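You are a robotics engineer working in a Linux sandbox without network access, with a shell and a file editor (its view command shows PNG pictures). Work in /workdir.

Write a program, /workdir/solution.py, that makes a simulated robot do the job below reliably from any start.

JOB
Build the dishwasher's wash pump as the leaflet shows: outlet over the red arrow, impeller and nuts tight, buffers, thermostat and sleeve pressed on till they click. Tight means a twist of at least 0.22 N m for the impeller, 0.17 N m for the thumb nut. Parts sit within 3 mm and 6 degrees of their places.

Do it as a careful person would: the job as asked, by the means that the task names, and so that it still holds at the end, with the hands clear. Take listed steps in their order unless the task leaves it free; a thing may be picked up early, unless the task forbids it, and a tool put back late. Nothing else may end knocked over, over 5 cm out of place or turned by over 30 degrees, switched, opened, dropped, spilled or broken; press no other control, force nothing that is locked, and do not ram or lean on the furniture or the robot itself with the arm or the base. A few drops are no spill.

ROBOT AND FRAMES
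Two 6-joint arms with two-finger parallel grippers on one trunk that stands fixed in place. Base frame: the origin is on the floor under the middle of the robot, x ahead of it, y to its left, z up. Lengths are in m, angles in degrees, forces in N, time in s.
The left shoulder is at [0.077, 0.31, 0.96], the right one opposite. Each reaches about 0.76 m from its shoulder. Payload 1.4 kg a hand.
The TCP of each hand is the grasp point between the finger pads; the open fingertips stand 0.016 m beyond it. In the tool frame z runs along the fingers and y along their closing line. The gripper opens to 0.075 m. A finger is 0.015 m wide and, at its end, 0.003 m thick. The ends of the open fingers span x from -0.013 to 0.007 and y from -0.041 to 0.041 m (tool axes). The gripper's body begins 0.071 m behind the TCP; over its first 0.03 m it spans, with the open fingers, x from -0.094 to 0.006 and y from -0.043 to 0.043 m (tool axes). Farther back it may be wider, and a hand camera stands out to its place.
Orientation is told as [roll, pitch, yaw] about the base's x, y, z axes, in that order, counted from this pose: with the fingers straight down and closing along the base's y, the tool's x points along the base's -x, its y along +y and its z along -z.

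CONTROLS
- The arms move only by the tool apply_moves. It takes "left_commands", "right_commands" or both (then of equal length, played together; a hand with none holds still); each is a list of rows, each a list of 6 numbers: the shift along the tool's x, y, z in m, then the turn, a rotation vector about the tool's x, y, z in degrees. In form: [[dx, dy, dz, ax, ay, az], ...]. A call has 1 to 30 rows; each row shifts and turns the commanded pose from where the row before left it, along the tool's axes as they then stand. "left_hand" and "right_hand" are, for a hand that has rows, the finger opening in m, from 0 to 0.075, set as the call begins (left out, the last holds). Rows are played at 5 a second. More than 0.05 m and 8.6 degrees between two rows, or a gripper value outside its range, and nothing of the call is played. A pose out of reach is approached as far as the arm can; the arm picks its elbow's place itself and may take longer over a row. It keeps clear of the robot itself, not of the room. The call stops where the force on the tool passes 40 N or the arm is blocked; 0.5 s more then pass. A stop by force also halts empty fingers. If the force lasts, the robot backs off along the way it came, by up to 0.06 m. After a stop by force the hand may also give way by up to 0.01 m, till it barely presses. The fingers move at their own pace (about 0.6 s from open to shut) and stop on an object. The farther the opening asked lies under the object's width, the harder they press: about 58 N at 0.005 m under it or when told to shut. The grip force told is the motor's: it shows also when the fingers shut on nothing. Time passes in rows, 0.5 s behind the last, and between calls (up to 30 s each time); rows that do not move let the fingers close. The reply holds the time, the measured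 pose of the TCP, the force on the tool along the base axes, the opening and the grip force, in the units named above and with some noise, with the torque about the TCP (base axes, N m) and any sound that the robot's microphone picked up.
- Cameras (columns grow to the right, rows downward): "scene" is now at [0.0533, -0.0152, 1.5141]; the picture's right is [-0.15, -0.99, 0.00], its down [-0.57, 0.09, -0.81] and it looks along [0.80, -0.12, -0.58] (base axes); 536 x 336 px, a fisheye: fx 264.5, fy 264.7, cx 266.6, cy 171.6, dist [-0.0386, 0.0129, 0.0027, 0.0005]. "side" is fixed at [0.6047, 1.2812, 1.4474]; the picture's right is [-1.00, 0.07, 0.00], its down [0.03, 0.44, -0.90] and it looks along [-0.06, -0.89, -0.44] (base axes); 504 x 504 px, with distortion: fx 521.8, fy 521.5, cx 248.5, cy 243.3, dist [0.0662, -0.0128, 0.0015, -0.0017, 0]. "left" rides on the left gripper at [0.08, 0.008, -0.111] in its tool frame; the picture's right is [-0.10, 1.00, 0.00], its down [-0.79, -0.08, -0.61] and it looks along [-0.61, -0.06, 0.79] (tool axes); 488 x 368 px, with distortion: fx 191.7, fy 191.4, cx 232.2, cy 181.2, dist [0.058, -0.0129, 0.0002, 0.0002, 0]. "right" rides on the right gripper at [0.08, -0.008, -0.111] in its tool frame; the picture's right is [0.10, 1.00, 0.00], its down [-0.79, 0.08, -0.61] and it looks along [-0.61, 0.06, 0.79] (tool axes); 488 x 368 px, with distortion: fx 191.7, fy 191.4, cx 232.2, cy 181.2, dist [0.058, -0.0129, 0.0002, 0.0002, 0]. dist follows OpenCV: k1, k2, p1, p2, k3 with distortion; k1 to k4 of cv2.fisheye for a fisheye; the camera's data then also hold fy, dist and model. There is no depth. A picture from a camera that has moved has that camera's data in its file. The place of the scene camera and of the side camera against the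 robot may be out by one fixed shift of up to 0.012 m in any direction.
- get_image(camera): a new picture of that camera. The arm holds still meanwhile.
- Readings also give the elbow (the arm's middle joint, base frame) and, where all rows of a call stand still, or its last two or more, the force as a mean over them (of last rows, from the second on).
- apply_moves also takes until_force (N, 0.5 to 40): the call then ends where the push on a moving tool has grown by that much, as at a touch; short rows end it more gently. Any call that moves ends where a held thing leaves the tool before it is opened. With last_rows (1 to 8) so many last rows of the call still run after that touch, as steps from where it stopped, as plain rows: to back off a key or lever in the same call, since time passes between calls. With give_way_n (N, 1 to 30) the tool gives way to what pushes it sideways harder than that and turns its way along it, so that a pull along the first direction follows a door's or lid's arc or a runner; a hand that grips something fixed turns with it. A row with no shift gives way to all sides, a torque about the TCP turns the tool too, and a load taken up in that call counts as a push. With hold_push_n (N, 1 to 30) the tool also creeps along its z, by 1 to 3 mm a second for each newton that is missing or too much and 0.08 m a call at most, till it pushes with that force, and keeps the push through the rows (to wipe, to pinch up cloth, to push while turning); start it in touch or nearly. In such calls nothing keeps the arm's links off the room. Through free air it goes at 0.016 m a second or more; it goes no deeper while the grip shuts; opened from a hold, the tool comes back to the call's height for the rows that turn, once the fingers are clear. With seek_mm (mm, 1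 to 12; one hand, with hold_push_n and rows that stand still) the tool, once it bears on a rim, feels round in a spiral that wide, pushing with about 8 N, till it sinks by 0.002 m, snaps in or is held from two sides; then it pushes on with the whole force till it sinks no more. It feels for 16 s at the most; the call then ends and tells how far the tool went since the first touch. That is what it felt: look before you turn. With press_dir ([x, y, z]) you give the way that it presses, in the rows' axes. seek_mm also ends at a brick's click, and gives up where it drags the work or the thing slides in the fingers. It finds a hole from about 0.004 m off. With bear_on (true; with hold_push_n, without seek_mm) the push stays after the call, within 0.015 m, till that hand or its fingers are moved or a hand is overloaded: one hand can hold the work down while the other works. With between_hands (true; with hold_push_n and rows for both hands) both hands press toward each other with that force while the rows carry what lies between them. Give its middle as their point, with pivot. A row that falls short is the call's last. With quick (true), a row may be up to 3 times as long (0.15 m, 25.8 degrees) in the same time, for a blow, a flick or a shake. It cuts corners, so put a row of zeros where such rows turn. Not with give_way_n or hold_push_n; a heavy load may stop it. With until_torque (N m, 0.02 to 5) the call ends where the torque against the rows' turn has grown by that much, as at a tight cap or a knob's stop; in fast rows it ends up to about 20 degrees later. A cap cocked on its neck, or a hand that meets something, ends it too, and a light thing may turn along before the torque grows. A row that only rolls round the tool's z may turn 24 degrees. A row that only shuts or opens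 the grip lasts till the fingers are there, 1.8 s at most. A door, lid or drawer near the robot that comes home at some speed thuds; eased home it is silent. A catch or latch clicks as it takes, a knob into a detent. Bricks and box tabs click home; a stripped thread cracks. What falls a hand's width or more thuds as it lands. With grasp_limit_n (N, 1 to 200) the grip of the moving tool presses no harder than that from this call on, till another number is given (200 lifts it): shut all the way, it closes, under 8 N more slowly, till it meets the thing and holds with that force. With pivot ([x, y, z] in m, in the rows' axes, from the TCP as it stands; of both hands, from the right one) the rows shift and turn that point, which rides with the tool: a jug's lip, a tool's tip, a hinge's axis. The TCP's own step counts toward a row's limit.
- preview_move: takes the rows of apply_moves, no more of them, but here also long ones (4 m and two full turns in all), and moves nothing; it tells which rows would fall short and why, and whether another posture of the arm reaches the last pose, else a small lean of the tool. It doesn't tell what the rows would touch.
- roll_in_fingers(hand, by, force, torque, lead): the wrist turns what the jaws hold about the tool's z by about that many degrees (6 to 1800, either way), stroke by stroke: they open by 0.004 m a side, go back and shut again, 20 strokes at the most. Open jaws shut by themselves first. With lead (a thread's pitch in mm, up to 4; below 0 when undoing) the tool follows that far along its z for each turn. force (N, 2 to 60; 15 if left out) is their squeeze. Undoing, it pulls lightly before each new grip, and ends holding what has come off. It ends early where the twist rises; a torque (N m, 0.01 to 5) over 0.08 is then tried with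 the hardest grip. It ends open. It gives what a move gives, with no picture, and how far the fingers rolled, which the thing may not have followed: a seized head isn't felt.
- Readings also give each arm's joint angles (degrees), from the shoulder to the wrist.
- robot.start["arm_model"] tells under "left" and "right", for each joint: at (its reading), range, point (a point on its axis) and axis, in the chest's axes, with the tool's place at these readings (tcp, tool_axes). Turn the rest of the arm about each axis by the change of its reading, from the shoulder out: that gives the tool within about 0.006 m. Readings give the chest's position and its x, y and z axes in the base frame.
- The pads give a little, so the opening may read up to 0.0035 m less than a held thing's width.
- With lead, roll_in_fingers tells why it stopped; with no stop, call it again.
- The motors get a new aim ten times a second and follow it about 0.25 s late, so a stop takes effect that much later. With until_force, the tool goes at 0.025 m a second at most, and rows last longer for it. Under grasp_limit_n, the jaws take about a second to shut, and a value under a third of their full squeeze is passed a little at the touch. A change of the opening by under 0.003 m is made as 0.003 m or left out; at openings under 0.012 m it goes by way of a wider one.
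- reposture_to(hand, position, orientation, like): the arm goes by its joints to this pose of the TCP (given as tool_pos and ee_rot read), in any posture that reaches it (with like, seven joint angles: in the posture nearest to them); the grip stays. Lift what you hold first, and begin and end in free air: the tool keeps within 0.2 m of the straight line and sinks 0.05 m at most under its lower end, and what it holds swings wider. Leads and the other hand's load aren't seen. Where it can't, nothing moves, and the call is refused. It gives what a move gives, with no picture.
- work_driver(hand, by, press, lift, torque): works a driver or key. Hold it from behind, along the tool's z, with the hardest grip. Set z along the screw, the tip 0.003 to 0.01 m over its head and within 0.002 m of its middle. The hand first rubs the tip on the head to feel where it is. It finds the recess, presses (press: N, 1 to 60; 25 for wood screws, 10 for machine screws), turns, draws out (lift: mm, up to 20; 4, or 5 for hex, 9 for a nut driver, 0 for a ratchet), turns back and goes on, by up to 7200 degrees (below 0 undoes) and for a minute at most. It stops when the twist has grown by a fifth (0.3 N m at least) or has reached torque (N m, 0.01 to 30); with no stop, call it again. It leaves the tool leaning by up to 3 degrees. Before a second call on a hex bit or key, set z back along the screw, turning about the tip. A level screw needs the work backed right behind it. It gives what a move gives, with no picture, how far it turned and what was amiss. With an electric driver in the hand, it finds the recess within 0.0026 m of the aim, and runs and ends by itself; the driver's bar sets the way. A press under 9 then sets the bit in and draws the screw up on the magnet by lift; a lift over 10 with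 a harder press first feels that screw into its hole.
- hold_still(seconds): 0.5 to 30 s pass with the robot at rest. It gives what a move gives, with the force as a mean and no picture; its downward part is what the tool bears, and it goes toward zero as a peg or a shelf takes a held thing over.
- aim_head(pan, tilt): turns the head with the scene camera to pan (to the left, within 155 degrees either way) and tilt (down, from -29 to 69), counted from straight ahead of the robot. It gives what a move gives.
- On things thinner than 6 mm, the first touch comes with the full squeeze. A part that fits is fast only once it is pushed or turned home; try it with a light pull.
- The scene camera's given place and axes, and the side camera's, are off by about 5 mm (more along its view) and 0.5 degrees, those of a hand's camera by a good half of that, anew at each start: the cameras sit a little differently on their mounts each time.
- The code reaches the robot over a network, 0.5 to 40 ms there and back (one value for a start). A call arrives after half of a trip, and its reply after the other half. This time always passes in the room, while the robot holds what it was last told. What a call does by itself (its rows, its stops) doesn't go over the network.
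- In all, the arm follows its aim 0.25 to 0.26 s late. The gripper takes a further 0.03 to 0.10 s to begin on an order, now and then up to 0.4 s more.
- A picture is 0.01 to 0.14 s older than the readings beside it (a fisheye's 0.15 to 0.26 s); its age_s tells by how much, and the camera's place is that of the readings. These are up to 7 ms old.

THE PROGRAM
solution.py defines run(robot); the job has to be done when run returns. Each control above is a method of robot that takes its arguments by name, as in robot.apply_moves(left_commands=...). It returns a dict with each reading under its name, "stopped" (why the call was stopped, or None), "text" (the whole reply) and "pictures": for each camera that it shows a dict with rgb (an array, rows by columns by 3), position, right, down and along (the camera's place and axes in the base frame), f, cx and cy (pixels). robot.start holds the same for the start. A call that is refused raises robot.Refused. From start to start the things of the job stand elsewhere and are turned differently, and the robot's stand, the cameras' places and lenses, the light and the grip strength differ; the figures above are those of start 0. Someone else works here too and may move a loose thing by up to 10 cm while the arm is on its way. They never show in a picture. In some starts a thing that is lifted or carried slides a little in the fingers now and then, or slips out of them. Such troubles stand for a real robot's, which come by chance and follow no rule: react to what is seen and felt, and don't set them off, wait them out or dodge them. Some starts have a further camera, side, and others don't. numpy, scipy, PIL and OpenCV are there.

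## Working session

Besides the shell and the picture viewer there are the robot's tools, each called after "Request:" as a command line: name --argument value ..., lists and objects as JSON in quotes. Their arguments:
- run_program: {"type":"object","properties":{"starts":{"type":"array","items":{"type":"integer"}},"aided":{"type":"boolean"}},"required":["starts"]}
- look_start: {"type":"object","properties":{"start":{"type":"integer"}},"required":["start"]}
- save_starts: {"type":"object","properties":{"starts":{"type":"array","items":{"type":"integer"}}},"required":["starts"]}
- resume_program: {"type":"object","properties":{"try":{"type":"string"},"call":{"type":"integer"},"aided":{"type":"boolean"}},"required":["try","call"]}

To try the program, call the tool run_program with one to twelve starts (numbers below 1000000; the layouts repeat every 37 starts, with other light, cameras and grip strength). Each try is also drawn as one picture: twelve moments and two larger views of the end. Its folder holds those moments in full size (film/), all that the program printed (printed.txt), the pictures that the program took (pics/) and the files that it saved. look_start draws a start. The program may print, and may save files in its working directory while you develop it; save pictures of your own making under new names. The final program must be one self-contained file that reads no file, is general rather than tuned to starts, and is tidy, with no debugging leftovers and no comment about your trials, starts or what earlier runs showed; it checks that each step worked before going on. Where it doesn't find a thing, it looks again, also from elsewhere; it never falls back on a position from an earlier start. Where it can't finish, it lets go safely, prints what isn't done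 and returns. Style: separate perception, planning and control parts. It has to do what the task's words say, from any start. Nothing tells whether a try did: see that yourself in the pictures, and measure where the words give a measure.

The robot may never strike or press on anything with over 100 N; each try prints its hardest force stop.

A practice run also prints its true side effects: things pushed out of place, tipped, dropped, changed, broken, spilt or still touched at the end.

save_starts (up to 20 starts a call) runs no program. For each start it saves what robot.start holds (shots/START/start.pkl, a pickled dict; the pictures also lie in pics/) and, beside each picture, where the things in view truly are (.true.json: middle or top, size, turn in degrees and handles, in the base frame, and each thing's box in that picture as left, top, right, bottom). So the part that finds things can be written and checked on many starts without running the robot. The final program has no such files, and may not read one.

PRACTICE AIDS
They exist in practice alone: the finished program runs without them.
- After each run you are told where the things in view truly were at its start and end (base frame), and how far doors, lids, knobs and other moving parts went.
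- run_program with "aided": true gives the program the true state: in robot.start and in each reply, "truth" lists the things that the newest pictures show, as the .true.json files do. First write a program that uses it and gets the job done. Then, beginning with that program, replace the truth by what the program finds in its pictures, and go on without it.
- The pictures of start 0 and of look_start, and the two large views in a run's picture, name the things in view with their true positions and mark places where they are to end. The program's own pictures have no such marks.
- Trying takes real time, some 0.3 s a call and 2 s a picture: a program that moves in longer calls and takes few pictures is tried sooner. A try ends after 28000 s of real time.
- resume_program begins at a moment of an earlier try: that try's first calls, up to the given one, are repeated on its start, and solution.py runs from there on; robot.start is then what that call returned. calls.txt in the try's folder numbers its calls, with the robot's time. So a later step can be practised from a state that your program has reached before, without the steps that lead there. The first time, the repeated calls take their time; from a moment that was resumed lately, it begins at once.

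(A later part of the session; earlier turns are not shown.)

```bash
cd /workdir && cat src/f_plan.py
```

```text
# =============================================================================================
# Planning: grips, viewpoints and routes that the arms can reach without touching anything
# =============================================================================================

PINCH = np.array([2., 0, 16.5])  # the point between the fingertips that is set on a part's axis
TOE = np.array([5.5, 0, 16.5])  # the fingertips' lowest corner when the hand leans forward
# How a part is held: its width, the fingertips' height on it, the squeeze (N), the room that
# each finger leaves on the way down, how far to the side of the part's axis the fingers close,
# and, for rubber that has to stay round, how little they close into it.
Hold = namedtuple('Hold', 'width tip squeeze room aside nip', defaults=(6., 0., 0.))
HOLDS = {
    'motor': Hold(7.7, 62, 50), 'buffer': Hold(22, 7, 40), 'capacitor': Hold(28, 34, 30),
    'slinger': Hold(15, 3.3, 10, 3.5, nip=2.2), 'seal plate': Hold(29.6, 5.3, 45),
    'seal seat': Hold(20.6, 7, 35), 'spring seal': Hold(23, 4, 40), 'impeller': Hold(52, 4, 34),
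    'gasket': Hold(4.5, -.8, 20, aside=43), 'heater tube': Hold(72, 17, 30),
    'guide ring': Hold(72, 5, 20), 'housing': Hold(29, 55, 50), 'nut': Hold(24, 5, 60),
    'sleeve': Hold(5.5, 31, 20, 5, aside=16.2), 'thermostat': Hold(14, 19, 55),
    'clamp ring': Hold(44, 2.5, 8),
}
LEANS = np.array([15, 8, 22, 29, 36, 42]) * DEG
HEADINGS = np.arange(0, 360, 15) * DEG
LEAST_GAP, LEAST_MARGIN, TRAVEL_GAP, ARM_GAP = 2., 4., 14., 15.
HOVER = 45.  # height from which a hand comes straight down on its work
ROW_SHIFT, ROW_TURN = 46., 8.2 * DEG
NO_POINTS = np.empty((0, 3))
TRUNK = np.array([(-10, 0, z, 125) for z in range(700, 1200, 60)], float)

# Where a part is to go: its pose on a base; the heights over that pose at which it is threaded
# onto or into something, and at which it is clear of everything; how far the hand must be free
# to turn it; and the height at which it is let go because the fingers find no room below.
Seat = namedtuple('Seat', 'base local gate clear twist drop', defaults=(0., 0., 0., 0.))
Plan = namedtuple('Plan', 'score side grip seat')


def opening_for(name, room=6.):
    hold = HOLDS[name]
    return min(hold.width + 2 * min(room, hold.room), FULL_OPENING)


def hover_for(name):
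    return max(HOVER, SHAPES[name].height + 15 - HOLDS[name].tip)


def grip_on(name, heading, lean, aside=0.):
    """A tool pose in the frame of an upright part."""
    tips = pose(Z * (HOLDS[name].tip + 4.5 * abs(np.sin(lean))), hand_axes(heading, lean))
    return tips @ pose(Y * aside - PINCH)


def grips_on(name, there):
    """Tool poses in the frame of a part that rests at this pose. Grips under one key differ
    only by a turn that leaves the part looking the same."""
    hold, folds = HOLDS[name], SHAPES[name].folds
    if tilt_of(there) > 60 * DEG:
        middle = pose(transform(there, Z * hold.tip) - 5.2 * Z)
        for way, lean in itertools.product((1, -1), range(-30, 45, 10)):
            tips = middle @ pose(axes=hand_axes(bearing(way * there[:3, 2]), lean * DEG))
            yield (way, lean), inverse(there) @ raised(tips, 5 * abs(np.sin(lean * DEG))) @ pose(-PINCH)
        return
    for heading, lean, aside in itertools.product(HEADINGS, LEANS, {hold.aside, -hold.aside}):
        kind = round(heading / DEG) % (360 // folds) if folds else 0
        yield (kind, lean, aside), grip_on(name, heading, lean, aside)


def stations(length):
    """Shares of a way that is `length` rows long, with short steps at both ends."""
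    result, left = [], length
    for stride in itertools.chain((.12, .45), itertools.repeat(.9)):
        if result and left < .03:
            break
        result.insert(0, left)
        left -= stride
    return np.array([result[0] / 3] * bool(result[0] > .45) + result) / length


def rows_between(a, b):
    gap = difference(b, a)
    return max(norm(gap[:3]) / ROW_SHIFT, norm(gap[3:]) / ROW_TURN, 1e-6)


def arm_balls(side, q, opening):
    """Balls (x, y, z, radius) that enclose an arm."""
    tool, places, _ = chain(side, q)
    links = np.r_[np.linspace(places[1], places[2], 5), np.linspace(places[2], places[3], 7),
                  places[4:5]]
    hand = np.array([(-44, 0, -120, 42), (88, 0, -117, 30), (40, 0, -120, 24)] + [
        (x, way * y, z, r) for way in (1, -1) for x, y, z, r in (
            (-18, 30, -68, 34), (-68, 30, -64, 36), (-18, opening / 2 + 4, -28, 26),
            (-3, opening / 2, 4, 14))])
    radii = np.repeat([44., 52., 44.], [5, 7, 1])
    return np.r_[np.c_[links, radii], np.c_[transform(tool, hand[:, :3]), hand[:, 3]]]


def gap_between(balls, others):
    return np.min(norm(balls[:, None, :3] - others[:, :3]) - balls[:, 3:] - others[:, 3])


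class Obstacles:
    """The things on the bench as a cloud of points, with the table and the leaflet."""

    def __init__(self, world, ignore=(), floor=0.):
        self.world, self.floor = world, floor  # floor: a layer over the table that is kept out of
        self.points = np.concatenate([NO_POINTS] + [
            transform(world.pose(thing), thing.shape.cloud) for thing in world.found()
            if thing not in ignore and not isinstance(thing.parent, Hand)])

    def gap(self, tool, pieces, load=NO_POINTS, fingertips=0.):
        """The least distance to anything from hulls and a load's points that ride with the tool.
        The fingertips may come nearer to the table by the given length."""
        world, load = self.world, transform(tool, load)
        corners = np.concatenate([transform(tool @ inverse(shift), hull.corners)
                                  for hull, shift in pieces] + [load])
        above = corners[:, 2] - world.support_height(corners) - self.floor
        above[norm(transform(inverse(tool), corners)[:, ::2] - PINCH[::2]) < 12] += fingertips
        x, y, z = transform(inverse(world.pose(world.bench)), corners).T
        leaflet = np.max([LEAFLET_FOOT + .15 * z - x, abs(y) - LEAFLET_SIDE, z - LEAFLET_TOP], axis=0)
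        near = self.points[np.all((self.points > corners.min(axis=0) - 30)
                                  & (self.points < corners.max(axis=0) + 30), axis=1)]
        gap = min(above.min(), leaflet.min(), 30, cloud_gap(near, tool, pieces))
        if len(load) and len(near):
            gap = min(gap, cKDTree(near).query(load, distance_upper_bound=30)[0].min() - 2)
        return gap


def cloud_gap(points, tool, pieces):
    local = transform(inverse(tool), points)
    return min(hull.distance(transform(shift, local)).min(initial=99) for hull, shift in pieces)


class Planner:
    """Chooses how to do each move; it moves nothing."""

    def __init__(self, world):
        self.world, self.arm_gap = world, ARM_GAP

    def body(self, side):
        """The hulls of a hand as it is now, and the points of what it holds."""
        hand = self.world.hands[side]
        load = [transform(thing.local, thing.shape.cloud[::3])
                for thing in self.world.things if thing.parent is hand]
        return gripper_pieces(hand.opening), np.concatenate([NO_POINTS] + load)

    def margin(self, side, tools):
        """How far the poses lie within the arm's reach and clear of the trunk."""
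        least = np.inf
        for tool in tools:
            q, margin = self.world.joints_for(side, tool)
            least = min(least, margin)
            if least < LEAST_MARGIN:
                break
            least = min(least, gap_between(arm_balls(side, q, 50)[8:], TRUNK) + 8)
        return least

    def tool_score(self, side, tool, opening, obstacles, rise):
        """How good a pose is to work in and to rise from; None if it can't be taken."""
        margin = self.margin(side, [tool, raised(tool, rise)])
        if margin < LEAST_MARGIN:
            return None
        pieces = gripper_pieces(opening)
        room = min(obstacles.gap(raised(tool, 2.5), pieces, fingertips=8),
                   obstacles.gap(raised(tool, 20), pieces))
        if room < LEAST_GAP:
            return None
        return 3 * np.log(min(room, 10)) + 1.5 * np.log(min(margin, 25))

    def strain(self, side, tool):
        """How far an arm is from its middle posture, and from the lean and the short reach at
        which it is stiffest."""
        return (.8 * abs(self.world.joints_for(side, tool)[0][4:]).sum() + 5 * abs(tilt_of(-tool) - LEANS[0])
                + (norm((tool[:3, 3] - shoulder(side))[:2]) / 330) ** 2)

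    def picking(self, side, name, grip, there, obstacles):
        """How good a grip is for taking up a part that rests at this pose; None if it won't do."""
        tool, pieces = there @ grip, gripper_pieces(opening_for(name))
        score = self.tool_score(side, tool, opening_for(name), obstacles, hover_for(name))
        points = transform(there, SHAPES[name].cloud)
        if score is None or min(cloud_gap(points, raised(tool, z), pieces)
                                for z in (0, 8, 16)) < (2 if name == 'motor' else -1.5):
            return None
        return score - self.strain(side, tool)

    def placing(self, side, name, grip, seat, obstacles):
        """The best of a seat's equivalent turns for a part held with this grip, and its score."""
        folds, best = SHAPES[name].folds, (None, None)
        if tilt_of(seat.local) > .1 or name == 'motor':
            turns = [0]
        elif folds and seat.base is not self.world.bench:
            turns = np.arange(folds) * 2 * np.pi / folds
        else:
            turns = HEADINGS
        above, rise = self.world.pose(seat.base), seat.clear + 20 - seat.drop
        for turn in turns:
            local = seat.local @ turned(Z * turn)
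            scores = []
            for twist in np.linspace(0, seat.twist, 1 + int(abs(seat.twist) / .5)):
                tool = raised(above @ local @ turned(Z * twist), seat.drop) @ grip
                scores.append(self.tool_score(side, tool, opening_for(name, 4), obstacles, rise))
                if scores[-1] is None:
                    break
            if scores[-1] is not None:
                score = min(scores) - self.strain(side, above @ local @ grip)
                if best[0] is None or score > best[0]:
                    best = score, seat._replace(local=local)
        return best

    def transfer(self, thing, there, seat):
        """The best way for one hand to bring a part from this pose to a seat, or None."""
        obstacles, plans = Obstacles(self.world, self.world.family(thing)), []
        for side in SIGN:
            picks = {}
            for key, grip in grips_on(thing.name, there):
                score = self.picking(side, thing.name, grip, there, obstacles)
                if score is not None and (key not in picks or score > picks[key][0]):
                    picks[key] = score, grip
            for score, grip in picks.values():
                there_score, chosen = self.placing(side, thing.name, grip, seat, obstacles)
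                if chosen:
                    plans.append(Plan(score + there_score, side, grip, chosen))
        return max(plans, key=lambda plan: plan.score, default=None)

    def touch(self, thing, spots, opening):
        """The best way to set the fingertips on a thing, or None. Each spot is a point in the
        thing's frame, a heading of the hand in the room and a bonus."""
        there, plans = self.world.pose(thing), []
        obstacles = Obstacles(self.world, [thing] + [thing.parent] * (thing.parent is not self.world.motor))
        for side, (spot, heading, bonus), lean in itertools.product(SIGN, spots, LEANS):
            tool = pose(transform(there, spot), hand_axes(heading, lean)) @ pose(-TOE)
            score = self.tool_score(side, tool, opening, obstacles, HOVER)
            if score is not None:
                plans.append(Plan(score + bonus - 2 * self.strain(side, tool), side, inverse(there) @ tool, None))
        return max(plans, key=lambda plan: plan.score, default=None)

    def twist_range(self, side, thing, tool_at):
        """The angles between which a hand can turn a part on its seat, with a half turn at most."""
        obstacles, ends = Obstacles(self.world, [thing]), [0., 0.]
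        for _, (k, step) in itertools.product(range(17), enumerate((-10 * DEG, 10 * DEG))):
            if ends[1] - ends[0] < 175 * DEG and self.tool_score(
                    side, tool_at(ends[k] + step, 0), opening_for(thing.name, 5), obstacles, 8) is not None:
                ends[k] += step
        return ends

    def free_places(self, thing, towards):
        """Clear, level places on the bench for a part, those nearest to a point first."""
        world = self.world
        grid = np.stack(np.meshgrid(np.arange(TABLE_FRONT, LEAFLET_FOOT, 10.),
                                    np.arange(-450, 451, 10.), 0), -1).reshape(-1, 3)
        grid = grid[grid[:, 0] > TABLE_FRONT + thing.shape.radius + 12]
        spots, radius = transform(world.pose(world.bench), grid), thing.shape.radius
        spots[:, 2] = world.support_height(spots)
        others = Obstacles(world, [thing] + world.trays).points[:, :2]
        room = cKDTree(others).query(spots[:, :2])[0] - radius
        off_motor = np.max(abs(transform(inverse(world.pose(world.motor)), spots)[:, :2]) - BASE_HALF, axis=1)
        free = (room > 12) & (off_motor > radius + 12) & (abs(world.tray_margin(spots)) > radius + 14)
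        spots, cost = spots[free], (norm((spots - towards)[:, :2]) - 3 * np.minimum(room, 40))[free]
        while len(spots):
            best = spots[cost.argmin()]
            yield best
            apart = norm(spots - best) > 45
            spots, cost = spots[apart], cost[apart]

    def detour(self, thing, seat):
        """A move to a free place from which the part can go on to its seat, or None."""
        world, there = self.world, self.world.pose(thing)
        ways = resting_ways(thing.name)
        rests = ways[0][::3] if tilt_of(there) > 60 * DEG else ways[-1][:1]
        for towards in ((330, 0, 0), (380, 260, 0), (380, -260, 0)):
            for spot in itertools.islice(self.free_places(thing, towards), 4):
                for rest in rests:
                    local = inverse(world.pose(world.bench)) @ pose(spot) @ rest
                    if tilt_of(there) > 60 * DEG:
                        spin = np.arctan2(there[2, 1], there[2, 0]) - np.arctan2(local[2, 1], local[2, 0])
                        local = local @ turned(-Z * spin)
                    plan = self.transfer(thing, there, Seat(world.bench, local))
                    if plan and self.transfer(thing, world.pose(world.bench) @ plan.seat.local, seat):
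                        return plan
        return None

    def straight(self, side, start, goal, pace=1.):
        """Joint path along a straight line between two true tool poses."""
        solved = [self.world.joints_for(side, between(start, goal, share))
                  for share in stations(rows_between(start, goal) / pace)]
        if min(margin for _, margin in solved) < -6:
            raise Crowded('a pose is out of reach')
        return [q for q, _ in solved]

    def swing(self, side, start, goal):
        """Joint path on which all joints turn in step."""
        tools = [forward(side, q) for q in np.linspace(start, goal, 7)]
        length = 6 * max(rows_between(a, b) for a, b in zip(tools, tools[1:]))
        return [start + share * (goal - start) for share in stations(length)]

    def arms_gap(self, side, q):
        other = self.world.hands[OTHER[side]]
        return gap_between(arm_balls(side, q, self.world.hands[side].opening),
                           arm_balls(other.side, other.q, other.opening))

    def keep_apart(self, paths):
        """Do the arms stay clear of each other when they follow their paths together?"""
        if len(paths) < 2:
            return True
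        balls = [[arm_balls(side, q, FULL_OPENING) for q in path] for side, path in paths.items()]
        return all(gap_between(*(own[min(k, len(own) - 1)] for own in balls)) > self.arm_gap
                   for k in range(max(map(len, balls))))

    def above(self, side, tool, level):
        """The pose at a higher level over a tool pose, drawn in or out as the arm's reach asks."""
        inward = polar(1, bearing(shoulder(side) - tool[:3, 3]))
        lifted = raised(tool, max(level - tool[2, 3], 0))
        for shift in (0, 10, -10, 20, -20, 35, -35, 50, -50) if level > tool[2, 3] + HOVER else (0,):
            if self.world.joints_for(side, pose(inward * shift) @ lifted)[1] > -4 * (not shift):
                return pose(inward * shift) @ lifted
        return None

    def route(self, side, goal):
        """Joint path up, across and down to a tool pose, as low as is safe; None if none is."""
        world, hand = self.world, self.world.hands[side]
        unseen = max((part.shape.height for part in world.parts if part.parent is None), default=0)
        start, body, obstacles = world.pose(hand), self.body(side), Obstacles(world, floor=unseen)
        apart = min(self.arm_gap, self.arms_gap(side, hand.q) - 1)
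        roomiest, ends = (LEAST_GAP + 2, None), [start, goal]
        for level in min(start[2, 3], goal[2, 3]) + np.r_[0:301:25]:
            higher = [self.above(side, end, level) for end in (start, goal)]
            ends = [old if new is None else new for old, new in zip(ends, higher)]
            first, last = (world.joints_for(side, end)[0] for end in ends)
            across, room = np.linspace(first, last, int(2 * rows_between(*ends)) + 2), np.inf
            for q in across[np.argsort(np.arange(len(across)) * .618 % 1)][::-1]:
                room = min(room, obstacles.gap(world.tool_at(side, q), *body))
                if room <= roomiest[0]:
                    break
            else:
                up = self.straight(side, start, ends[0]) if ends[0][2, 3] > start[2, 3] else []
                down = self.straight(side, ends[1], goal) if ends[1][2, 3] > goal[2, 3] else []
                path = up + self.swing(side, first, last) + down
                if all(self.arms_gap(side, q) > apart for q in path):
                    roomiest = room, path
                    if room > TRAVEL_GAP:
                        break
        return roomiest[1]

    def aimed(self, side, target, distance, heading, lean, ahead=14 * DEG, aside=0., roll=0.):
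        """The tool pose in which the hand's camera has the target at the given angles from z."""
        axes = hand_axes(heading, lean) @ rotation(Z * roll)
        sight = axes @ rotation(X * aside) @ rotation(-Y * ahead) @ Z
        return pose(target - distance * sight - axes @ self.world.cameras[side].local[:3, 3], axes)

    def viewpoint(self, side, target, distance, turn=0.):
        """A pose from which a hand's camera looks at the target as steeply as it can."""
        obstacles, body = Obstacles(self.world), self.body(side)
        heading = .6 * bearing(target - shoulder(side)) + turn
        for farther, lean in itertools.product((0, 50, 100), np.arange(0, 65, 5) * DEG):
            tool = self.aimed(side, target, distance + farther, heading, lean)
            if self.margin(side, [tool]) > 8 and obstacles.gap(tool, *body) > 25:
                return tool
        return None

    def lookout(self, side, thing, tools):
        """A pose from which one hand watches what the other holds; `tools` are the poses that
        the other hand takes in its work, the most delicate one first."""
        world, worker = self.world, self.world.hands[OTHER[side]]
        joints = [world.joints_for(worker.side, tool)[0] for tool in tools]
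        balls = np.concatenate([arm_balls(worker.side, q, worker.opening + 10) for q in joints])
        there = tools[0] @ inverse(world.pose(worker)) @ world.pose(thing)
        target = there[:3, 3]
        own_sight = target - transform(tools[0], world.cameras[worker.side].local[:3, 3])
        radial, now = bearing(target - shoulder(side)), world.pose(world.hands[side])
        choices = [(now, 1.15)] + [
            (self.aimed(side, target, distance, radial + turn * DEG, lean * DEG, 8 * DEG,
                        aside * DEG, roll * DEG), 1.)
            for distance, turn, lean, (aside, roll) in itertools.product(
                (175, 210, 250, 310), range(-75, 76, 25), (25, 42, 58),
                ((0, 0), (30, 0), (-30, 0), (0, 60), (0, -60)))]
        ranked = []
        for tool, bonus in choices:
            q, margin = world.joints_for(side, tool)
            if margin > 6 and gap_between(arm_balls(side, q, FULL_OPENING), np.r_[balls, TRUNK[:1]]) > self.arm_gap + 8:
                sight = target - transform(tool, world.cameras[side].local[:3, 3])
                crossing = norm(np.cross(sight, own_sight)) / norm(sight) / norm(own_sight)
                ranked.append((bonus * crossing * 200 / norm(sight), tool))
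        obstacles, pieces, best = Obstacles(world), gripper_pieces(FULL_OPENING), (.15, None)
        for score, tool in sorted(ranked, key=lambda r: -r[0]):
            if score > best[0] and self.margin(side, [tool]) > 6 and obstacles.gap(tool, pieces) > 20:
                camera = tool @ world.cameras[side].local
                shown = self.share_shown(thing.shape, there, camera, [
                    (tools[0], gripper_pieces(worker.opening)), (tool, gripper_pieces(FULL_OPENING, False))])
                best = max(best, (score * shown, tool), key=lambda r: r[0])
        return best[1]

    def in_sight(self, side, thing):
        """Would a hand's camera show a thing well from where it is?"""
        world = self.world
        camera = world.pose(world.cameras[side])
        grippers = [(world.pose(hand), gripper_pieces(hand.opening, hand.side != side))
                    for hand in world.hands.values()]
        return (norm(world.place(thing) - camera[:3, 3]) < 370
                and self.share_shown(thing.shape, world.pose(thing), camera, grippers) > .15)

    @staticmethod
    def share_shown(shape, there, camera, grippers):
        """How much of a part's edges a camera would see past the grippers."""
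        eye = transform(inverse(there), camera[:3, 3])
        points = shape.edges(eye, .02)[0]
        points = transform(there, points[~shape.hides(points, eye)])
        seen = transform(inverse(camera), points)
        shown = np.all(abs(seen[:, :2]) < seen[:, 2:] * (1.05, .82), axis=1)
        for tool, pieces in grippers:
            for hull, shift in pieces:
                local = shift @ inverse(tool)
                shown &= ~hull.hides(transform(local, points), transform(local, camera[:3, 3]), .8)
        return shown.mean()
```

```bash
cd /workdir && cat src/h_moves.py src/j_job.py
```

```text
# =============================================================================================
# Skills: moving the hands and looking
# =============================================================================================

JOINT_SETS = [list(joints) for count in range(1, 7) for joints in itertools.combinations(range(6), count)]
# Places over a tray (x, y in the bench's frame, for the left side), distances and turns to look from.
SURVEY = [(-85, 320, 330, 0), (55, 290, 260, -10), (-110, 420, 240, 15), (-130, 260, 230, -10),
          (40, 440, 260, 10), (-150, 80, 260, 0), (-30, 300, 210, 30), (60, 120, 280, 0)]


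class Mover:
    """Moves of the hands, and the looks that keep the estimate up to date."""

    def __init__(self, robot):
        self.world = World(robot.start)
        self.rig, self.planner = Rig(robot, self.world), Planner(self.world)

    def tool(self, side):
        return self.world.pose(self.world.hands[side])

    def held(self, side):
        return next((t for t in self.world.things if t.parent is self.world.hands[side]), None)

    def look(self, side, *wanted, seek=False):
        """Takes a picture with a hand's camera; with `seek`, also looks for the lost parts."""
        finder = Finder(self.world, self.rig.picture(side))
        merits = finder.update([thing for thing in wanted if thing.parent is not None])
        if seek:
            finder.find([part for part in self.world.parts if part.parent is None])
        return merits

    def watch(self, thing, *others):
        """Looks at a thing with each hand's camera that has it in sight; its best merit."""
        merits = [self.look(side, thing, *others).get(thing, 0) for side in SIGN
                  if thing.parent is not None and self.planner.in_sight(side, thing)]
        return max(merits, default=0)

    def slide(self, side, tool, pace=1., free=True, opening=None):
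        path = self.planner.straight(side, self.tool(side), tool, pace)
        self.rig.glide({side: path}, free, opening)

    def lift(self, side, height, pace=1.):
        """Straight up, as far toward this height as the arm reaches."""
        for share in (1, .75, .5, .25):
            goal = raised(self.tool(side), height * share)
            if self.world.joints_for(side, goal)[1] > -4:
                return self.slide(side, goal, pace)

    def go(self, side, tool, opening=None):
        """Travels to a pose. If need be the other arm makes way, and this one goes round by its parking place."""
        path = self.planner.route(side, tool)
        for hindrance in (OTHER[side], side, OTHER[side]):
            if path is None and self.park(hindrance):
                path = self.planner.route(side, tool)
        if path is None:
            raise Crowded('there is no free way for the %s arm' % side)
        self.rig.glide({side: path}, opening=opening)

    def go_both(self, tools, opening=None):
        """Both arms travel, at the same time if their ways keep apart."""
        paths = {side: self.planner.route(side, tool) for side, tool in tools.items()}
        if None not in paths.values() and self.planner.keep_apart(paths):
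            return self.rig.glide(paths, opening=opening)
        for side in sorted(tools, key=lambda side: paths[side] is None):
            self.go(side, tools[side], opening)

    @staticmethod
    def parking(side):
        return pose((250, 520 * SIGN[side], 990), hand_axes(35 * DEG * SIGN[side], 15 * DEG))

    def park(self, side):
        """Takes an arm out of the way, if need be after a step aside. True if it could."""
        sidesteps = [pose((x, y * SIGN[side], z)) @ self.tool(side)
                     for x, y, z in ((0, 90, 20), (-60, 40, 20), (-40, 0, 70), (40, 60, 20))]
        for sidestep in [None] + sidesteps:
            if sidestep is not None:
                reachable = self.planner.margin(side, [sidestep]) > LEAST_MARGIN
                path = self.planner.route(side, sidestep) if reachable else None
                if path is None:
                    continue
                self.rig.glide({side: path})
            path = self.planner.route(side, self.parking(side))
            if path is not None:
                self.rig.glide({side: path})
                return True
        return False

    def creep(self, side, point, twist, radius=0., free=True):
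        """A small move of a point that rides with the hand, by the joints that make it most
        exactly. The turn about the vertical counts as it shows at the given radius."""
        world, arm = self.world, self.rig.arms[side]
        base, true = world.arm_frame(side), arm.q + world.hands[side].bend(world.state, arm.q)
        slope = np.kron(np.eye(2), base[:3, :3]) @ jacobian(side, true, transform(inverse(base), point))
        weights = np.array([1, 1, .4, 14, 14, radius + 3])
        slope, wanted = slope * weights[:, None], twist * weights
        options = []
        for joints in JOINT_SETS:
            step = np.zeros(6)
            step[joints] = np.linalg.solve(slope[:, joints].T @ slope[:, joints] + 20 * np.eye(len(joints)),
                                           slope[:, joints].T @ wanted)
            turning_back = step * (arm.aim - arm.q) < 0
            scatter = np.where(turning_back, (.2, .1, .1, .07, .07, .07), .03) * (step != 0) * DEG
            options.append((norm(slope @ step - wanted) ** 2 + norm(norm(slope.T) * scatter) ** 2, step))
        step, before = min(options, key=lambda option: option[0])[1], arm.q
        self.rig.glide({side: [arm.q + step * share for share in ((.7, 1) if twist[2] < -2 else (1,))]}, free)
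        note('creep', twist[:3], 'dq', step / DEG, 'miss', (arm.q - before - step) / DEG, (slope @ (arm.q - before) - wanted)[:3] / weights[:3])

    def push(self, side, tool, force, point):
        """Aims at a pose and pushes beyond it with a force that acts at a point of the tool."""
        arm = self.rig.arms[side]
        q = self.world.joints_for(side, tool)[0]
        lead = arm.lead_for(arm.q, force, point)
        aim = q + lead + np.clip(lead + q - arm.q, arm.trail[-1], arm.trail[1])
        self.rig.play({side: [(arm.aim + aim) / 2, aim, aim, aim]})

    def find_bench(self):
        """Takes the arms out of the head's view and finds the trays and the motor."""
        world, rig = self.world, self.rig
        for side in SIGN:
            Fitter(world, View(rig.robot.start['pictures'][side], world.cameras[side])).fit(
                [world.hands[side].fingers])
            rig.settle_aim(side)
        rig.glide({side: self.planner.straight(side, self.tool(side), pose((0, 80 * sign, 10)) @ self.parking(side))
                   for side, sign in SIGN.items()})
        if not any(find_bench(world, view) and Finder(world, view).find_motor() for view in self.head_views()):
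            raise Trouble('the bench with the motor is not in sight')

    def head_views(self):
        for pan, tilt in ((0, 62), (0, 50), (25, 55), (-25, 55)):
            yield self.rig.head_picture(pan, tilt)

    def find_motor(self):
        """Makes sure of the motor's place from the head, and looks for it if it has been moved."""
        world = self.world
        self.go_both({side: self.parking(side) for side in SIGN})
        for view in self.head_views():
            finder, before = Finder(world, view), world.snapshot()
            if finder.merit(world.motor) > SEEN:
                return
            world.restore(before)
            if finder.find_motor():
                return
        raise Trouble('the motor is not in sight')

    def survey(self, enough):
        """Looks over the bench from one place after another till `enough` says so."""
        world = self.world
        for x, y, distance, turn in SURVEY:
            tools = {side: self.planner.viewpoint(
                side, transform(world.pose(world.bench), (x, y * sign, 0)), distance, turn * sign * DEG)
                for side, sign in SIGN.items()}
            tools = {side: tool for side, tool in tools.items() if tool is not None}
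            for group in [tools] if y > 200 else [{side: tool} for side, tool in tools.items()]:
                if group and not enough():
                    self.go_both(group, FULL_OPENING)
                    for side in group:
                        self.look(side, seek=True)
                    note('survey missing', [p.name for p in world.parts if p.parent is None])

    def inspect(self, side, thing, distance=230., turn=0.):
        """Takes a look at a thing from near by; its merit there."""
        middle = transform(self.world.pose(thing), thing.shape.middle)
        tool = self.planner.viewpoint(side, middle, distance, turn)
        if tool is None:
            return 0
        self.go(side, tool)
        return self.look(side, thing).get(thing, 0)


# =============================================================================================
# The job
# =============================================================================================

# A step of the leaflet: the part, what it sits on and where, the heights over that place at
# which it is threaded and at which it is clear of everything, and how it is made fast.
Step = namedtuple('Step', 'part base place gate clear fixing', defaults=(0., None))
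STEPS = [Step('buffer', 'motor', (*pin, BASE_TOP), 12.3, fixing='click') for pin in PINS] + [
    Step('capacitor', 'motor', (*CUP, BASE_TOP), 20.8),
    Step('slinger', 'motor', (0, 0, 52), 50.7),
    Step('seal plate', 'motor', (0, 0, 62), 66.1),
    Step('seal seat', 'motor', (0, 0, 66.5), 36.2),
    Step('spring seal', 'motor', (0, 0, 78.5), 24.2, fixing='push'),
    Step('impeller', 'motor', (0, 0, 92.5), 10.2, fixing='thread'),
    Step('gasket', 'seal plate', (0, 0, 4.5), 9., 44., 'stretch'),
    Step('heater tube', 'seal plate', (0, 0, 4.5), 9.5, 44.),
    Step('guide ring', 'heater tube', (0, 0, 22.5), 21.),
    Step('housing', 'motor', (0, 0, 70.5), 17.6, 58.),
] + [Step('nut', 'motor', (*stud, 118), 10.1, fixing='thread') for stud in STUDS] + [
    Step('thermostat', 'housing', (*SOCKET, 52), 9.1, fixing='click'),
    Step('sleeve', 'housing', (0, 0, 47), 27., fixing='click'),
    Step('clamp ring', 'sleeve', (0, 0, 3.5), 36.1),
]
# Where the fingertips press on a part that has to go further down, and how far apart they are.
Poke = namedtuple('Poke', 'height opening radius', defaults=(0., 0.))
POKES = {'buffer': Poke(19.6), 'thermostat': Poke(27), 'sleeve': Poke(3.5, 38.5),
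         'slinger': Poke(3, 16.5), 'gasket': Poke(4, radius=43.7)}
ATTEMPTS = 9
WORK_PLACE = (390., 0, TABLE_HEIGHT)  # where both arms reach the motor well
MAT = np.array([(-115., -40, 0), (0, 40, 0)])  # the motor's places on its mat, in the bench's frame


class Job(Builder):
    """The steps of the leaflet, each checked, and tried again where it has not worked."""

    def __init__(self, robot):
        super().__init__(robot)
        self.fitted, self.tight = [], set()

    def loose(self, name):
        return [part for part in self.world.found() if part.name == name and part not in self.fitted]

    def set_up(self):
        """Finds everything, and draws the motor nearer if the arms would hardly reach it."""
        world = self.world
        self.find_bench()
        self.survey(lambda: all(part.parent is not None for part in world.parts))
        place = np.clip(transform(inverse(world.pose(world.bench)), WORK_PLACE), *MAT)
        for _ in range(4):
            seat = Seat(world.bench, pose(place, world.motor.local[:3, :3]))
            if norm(difference(seat.local, world.motor.local)[:2]) < 25:
                break
            try:
                plan = self.planner.transfer(world.motor, world.pose(world.motor), seat)
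                if plan is None:
                    break
                if self.pick(plan.side, world.motor, plan.grip):
                    self.drag(plan.side, transform(world.pose(world.bench), place))
                    self.leave_motor(plan.side, seat)
                else:
                    self.find_motor()
            except Trouble as trouble:
                note('TROUBLE', trouble)
                for side in SIGN:
                    self.leave_motor(side, seat)
                self.find_motor()

    def leave_motor(self, side, seat):
        motor = self.world.motor
        if self.held(side) is motor:
            self.let_go(side, motor, seat)
            self.world.constrain(motor, seat.base, seat.local, [2, 3, 4], spread(0, .05, .02, 0)[2:5])
            self.world.loosen(motor, spread(2, 0, 0, 3))
        self.rise(side)
        self.look(side, motor)

    def rise(self, side):
        """Takes a hand up off whatever it is near."""
        if Obstacles(self.world).gap(self.tool(side), *self.planner.body(side)) < 20:
            self.lift(side, 60)

    def seat_for(self, step):
        base = next(thing for thing in [self.world.motor] + self.fitted if thing.name == step.base)
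        return Seat(base, pose(step.place), step.gate, max(step.gate, step.clear),
                    -90 * DEG * (step.fixing == 'thread'), (step.gate + 2) * (step.fixing == 'stretch'))

    def choose(self, name, seat):
        """A loose part of this kind and the plan for it; by way of a free place, if need be."""
        world, planner = self.world, self.planner
        things = sorted(self.loose(name), key=lambda thing: (round(tilt_of(thing.local) / .3), norm(world.place(thing)[:2])))
        for plan_for in (lambda thing: planner.transfer(thing, world.pose(thing), seat),
                         lambda thing: planner.detour(thing, seat)):
            for thing in things:
                plan = plan_for(thing)
                if plan:
                    return thing, plan
        if things:
            raise Trouble('no hand can bring the %s to its place' % name)
        raise Lost('the %s is not to be found' % name)

    def seat_to_suit(self, side, thing, seat):
        """The turn of a seat that suits the way in which a part sits in the hand."""
        chosen = self.planner.placing(side, thing.name, inverse(thing.local), seat, Obstacles(self.world))[1]
        if chosen is None:
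            raise Trouble('the %s sits badly in the fingers' % thing.name)
        return chosen

    def fetch(self, name, seat):
        """Takes up a part; returns the hand, the part and the turn of the seat that suits the grip."""
        world = self.world
        for side in SIGN:
            if self.held(side):
                return side, self.held(side), self.seat_to_suit(side, self.held(side), seat)
        for _ in range(5):
            self.survey(lambda: self.loose(name))
            thing, plan = self.choose(name, seat)
            side, height = plan.side, 35 if thing.parent is world.bench else seat.clear + 15
            note('plan', name, side, plan.score, plan.seat.base.name, 'lean', tilt_of(-plan.grip) / DEG)
            if not self.pick(side, thing, plan.grip):
                self.rise(side)
                self.look(side, thing, seek=True)
                continue
            self.lift(side, height)
            self.check_hold(side, thing)
            world.loosen(thing, SLIDE)
            self.check_hold(side, thing, self.look(side, thing).get(thing, 1))
            note('in hand', difference(thing.local, inverse(plan.grip))[:3], difference(thing.local, inverse(plan.grip))[3:] / DEG)
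            if plan.seat.base is world.bench:
                self.put_down(side, thing, plan.seat)
            elif rows_between(thing.local, inverse(plan.grip)) < .4:
                return side, thing, plan.seat
            else:
                return side, thing, self.seat_to_suit(side, thing, seat)
        raise Trouble('the %s could not be taken up' % name)

    def put_away(self, side, thing):
        """Sets a held part down at a free place, standing if the hand can do that."""
        world, planner = self.world, self.planner
        ways = resting_ways(thing.name)
        across = abs(thing.local[2, 2]) < .6
        origin = transform(world.pose(world.bench) @ self.origins.get(thing, pose()), thing.shape.middle)
        origin[2] = world.support_height(origin)
        spots = itertools.islice(planner.free_places(thing, (350, 260 * SIGN[side], 0)), 12)
        for spot in itertools.chain(spots, [origin] * (thing in self.origins)):
            for rest in ways[0] if across else ways[-1][:1]:
                local = inverse(world.pose(world.bench)) @ pose(spot) @ rest
                if across:
                    local = local @ turned(Z * (bearing(-local[2]) - bearing(thing.local[2])))
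                seat = planner.placing(side, thing.name, inverse(thing.local), Seat(world.bench, local), Obstacles(world))[1]
                if seat:
                    return self.put_down(side, thing, seat)
        raise Trouble('there is no place to set the %s down' % thing.name)

    def still_holds(self, side, thing):
        hand = self.world.hands[side]
        if hand.opening < hand.width - 3:
            return False
        self.world.loosen(thing, SLIDE)
        return self.look(side, thing).get(thing, 0) > GONE * .7 or not HOLDS[thing.name].nip

    def recover(self, trouble, seat):
        """Empties the hands and takes them up, so that the step can be tried again. A part that
        only seemed to have slipped stays in the hand."""
        world = self.world
        self.planner.arm_gap += 10 * isinstance(trouble, Crowded)
        for side in SIGN:
            thing, hand = self.held(side), world.hands[side]
            if thing and self.threaded(thing, seat):
                self.rig.ease(side)
                self.let_go(side, thing, seat)
                world.loosen(thing, spread(0, 1 + .5 * max(self.height(thing, seat), 0), 0, 0))
            elif thing and not self.still_holds(side, thing):
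                thing.parent = None
            elif thing and isinstance(trouble, Slipped):
                return
            elif thing:
                self.rise(side)
                self.put_away(side, thing)
            self.rise(side)
        self.find_motor()

    def spots_on(self, thing):
        """Points to press on, with headings for the hand. A ring is pressed where it is highest."""
        height, _, radius = POKES[thing.name]
        if not radius:
            return [(Z * height, heading, 0) for heading in HEADINGS]
        there, points = self.world.pose(thing), ring(radius, height, 24)
        return [(point, bearing(there[:3, :3] @ (point * (1, 1, 0))) + way * 90 * DEG, 2 * there[2, :3] @ point)
                for point in points for way in (1, -1)]

    def drive_home(self, side, thing, seat, fixing, attempt):
        """Takes a held part the rest of its way, makes it fast, and lets go of it."""
        foot = thing.local[:3, 3]
        if fixing == 'stretch':
            self.align(side, thing, seat)
        else:
            if not self.threaded(thing, seat):
                self.thread(side, thing, seat)
            self.run_down(side, thing, seat, loose=fixing is None)
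        if fixing == 'thread':
            self.screw(side, thing, seat)
            self.tight.add(thing)
        elif fixing == 'click' and tilt_of(-self.tool(side)) < 50 * DEG and not HOLDS[thing.name].aside:
            self.press(side, foot, FIRM_PUSH)
        elif fixing == 'push':
            self.press(side, foot, FIRM_PUSH, self.height(thing, seat) - 2)
        elif fixing != 'stretch':
            self.press(side, foot, min(3.5 + 6 * attempt, 16))
        self.let_go(side, thing, seat)
        self.world.loosen(thing, spread(0, 1 + .5 * max(self.height(thing, seat), 0), 0, 0))

    def sits_well(self, side, thing, seat, leeway):
        """Takes the hand away and looks whether a part is on its seat."""
        merit = 0
        for height in (25, max(35, thing.shape.height - 10)):
            self.lift(side, height)
            merit = max(merit, self.watch(thing))
        for camera in (side, OTHER[side]):
            if merit < GONE:
                merit = self.inspect(camera, thing, 200.)
        if merit < GONE:
            thing.parent = None
            return False
        twist = self.offset(thing, seat)[0]
        note('RESULT', thing.name, 'merit', merit, -twist[:3], twist[3:] / DEG, 'z', self.world.relative(thing, self.world.motor)[2, 3], true_of(thing))
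        return max(norm(twist[:2]) - 1, abs(twist[2]), norm(twist[3:]) * thing.shape.radius) < leeway

    def attempt(self, step, seat, count):
        """Does what is still missing of a step; returns the hand that worked and the part."""
        world = self.world
        thing = next((part for part in self.loose(step.part) if self.threaded(part, seat)), None)
        if thing is None:
            side, thing, seat = self.fetch(step.part, seat)
            if not self.bring(side, thing, seat):
                self.find_motor()
                self.bring(side, thing, self.seat_to_suit(side, thing, seat))
            self.drive_home(side, thing, seat, step.fixing, 0)
        elif step.part in POKES and not (step.part in ('buffer', 'thermostat') and count % 2):
            most = FIRM_PUSH if step.fixing == 'click' else min(6 + 4 * count, 22)
            side = self.poke(thing, self.spots_on(thing), POKES[step.part].opening, most)
        else:
            plan = self.planner.transfer(thing, world.pose(thing), seat)
            if plan is None or not self.pick(plan.side, thing, plan.grip):
                raise Trouble('the %s cannot be taken hold of again' % step.part)
            side = plan.side
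            self.drive_home(side, thing, seat, step.fixing, count)
        return side, thing

    def carry_out(self, step):
        world, seat, clicks = self.world, self.seat_for(step), self.rig.clicks
        self.planner.arm_gap, trouble, last_trouble = ARM_GAP, None, None
        for count in range(ATTEMPTS):
            try:
                if trouble:
                    self.recover(trouble, seat)
                trouble = None
                side, thing = self.attempt(step, seat, count)
                fast = {'click': self.rig.clicks > clicks, 'thread': thing in self.tight}.get(step.fixing, True)
                if self.sits_well(side, thing, seat, 4 if step.fixing in ('click', 'thread') else 2.4) and fast:
                    self.fitted.append(thing)
                    world.loosen(world.motor, spread(.2, 0, 0, .1))
                    return
            except Trouble as new_trouble:
                note('TROUBLE', new_trouble)
                if isinstance(new_trouble, Lost) and isinstance(last_trouble, Lost):
                    raise
                trouble = last_trouble = new_trouble
        raise Trouble(str(trouble or 'the %s does not get home' % step.part))

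    def withdraw(self, seat):
        """Lets go of what is held, as safely as can be, and parks both hands."""
        try:
            self.recover(None, seat)
        except Trouble as trouble:
            print('While withdrawing:', trouble)
```

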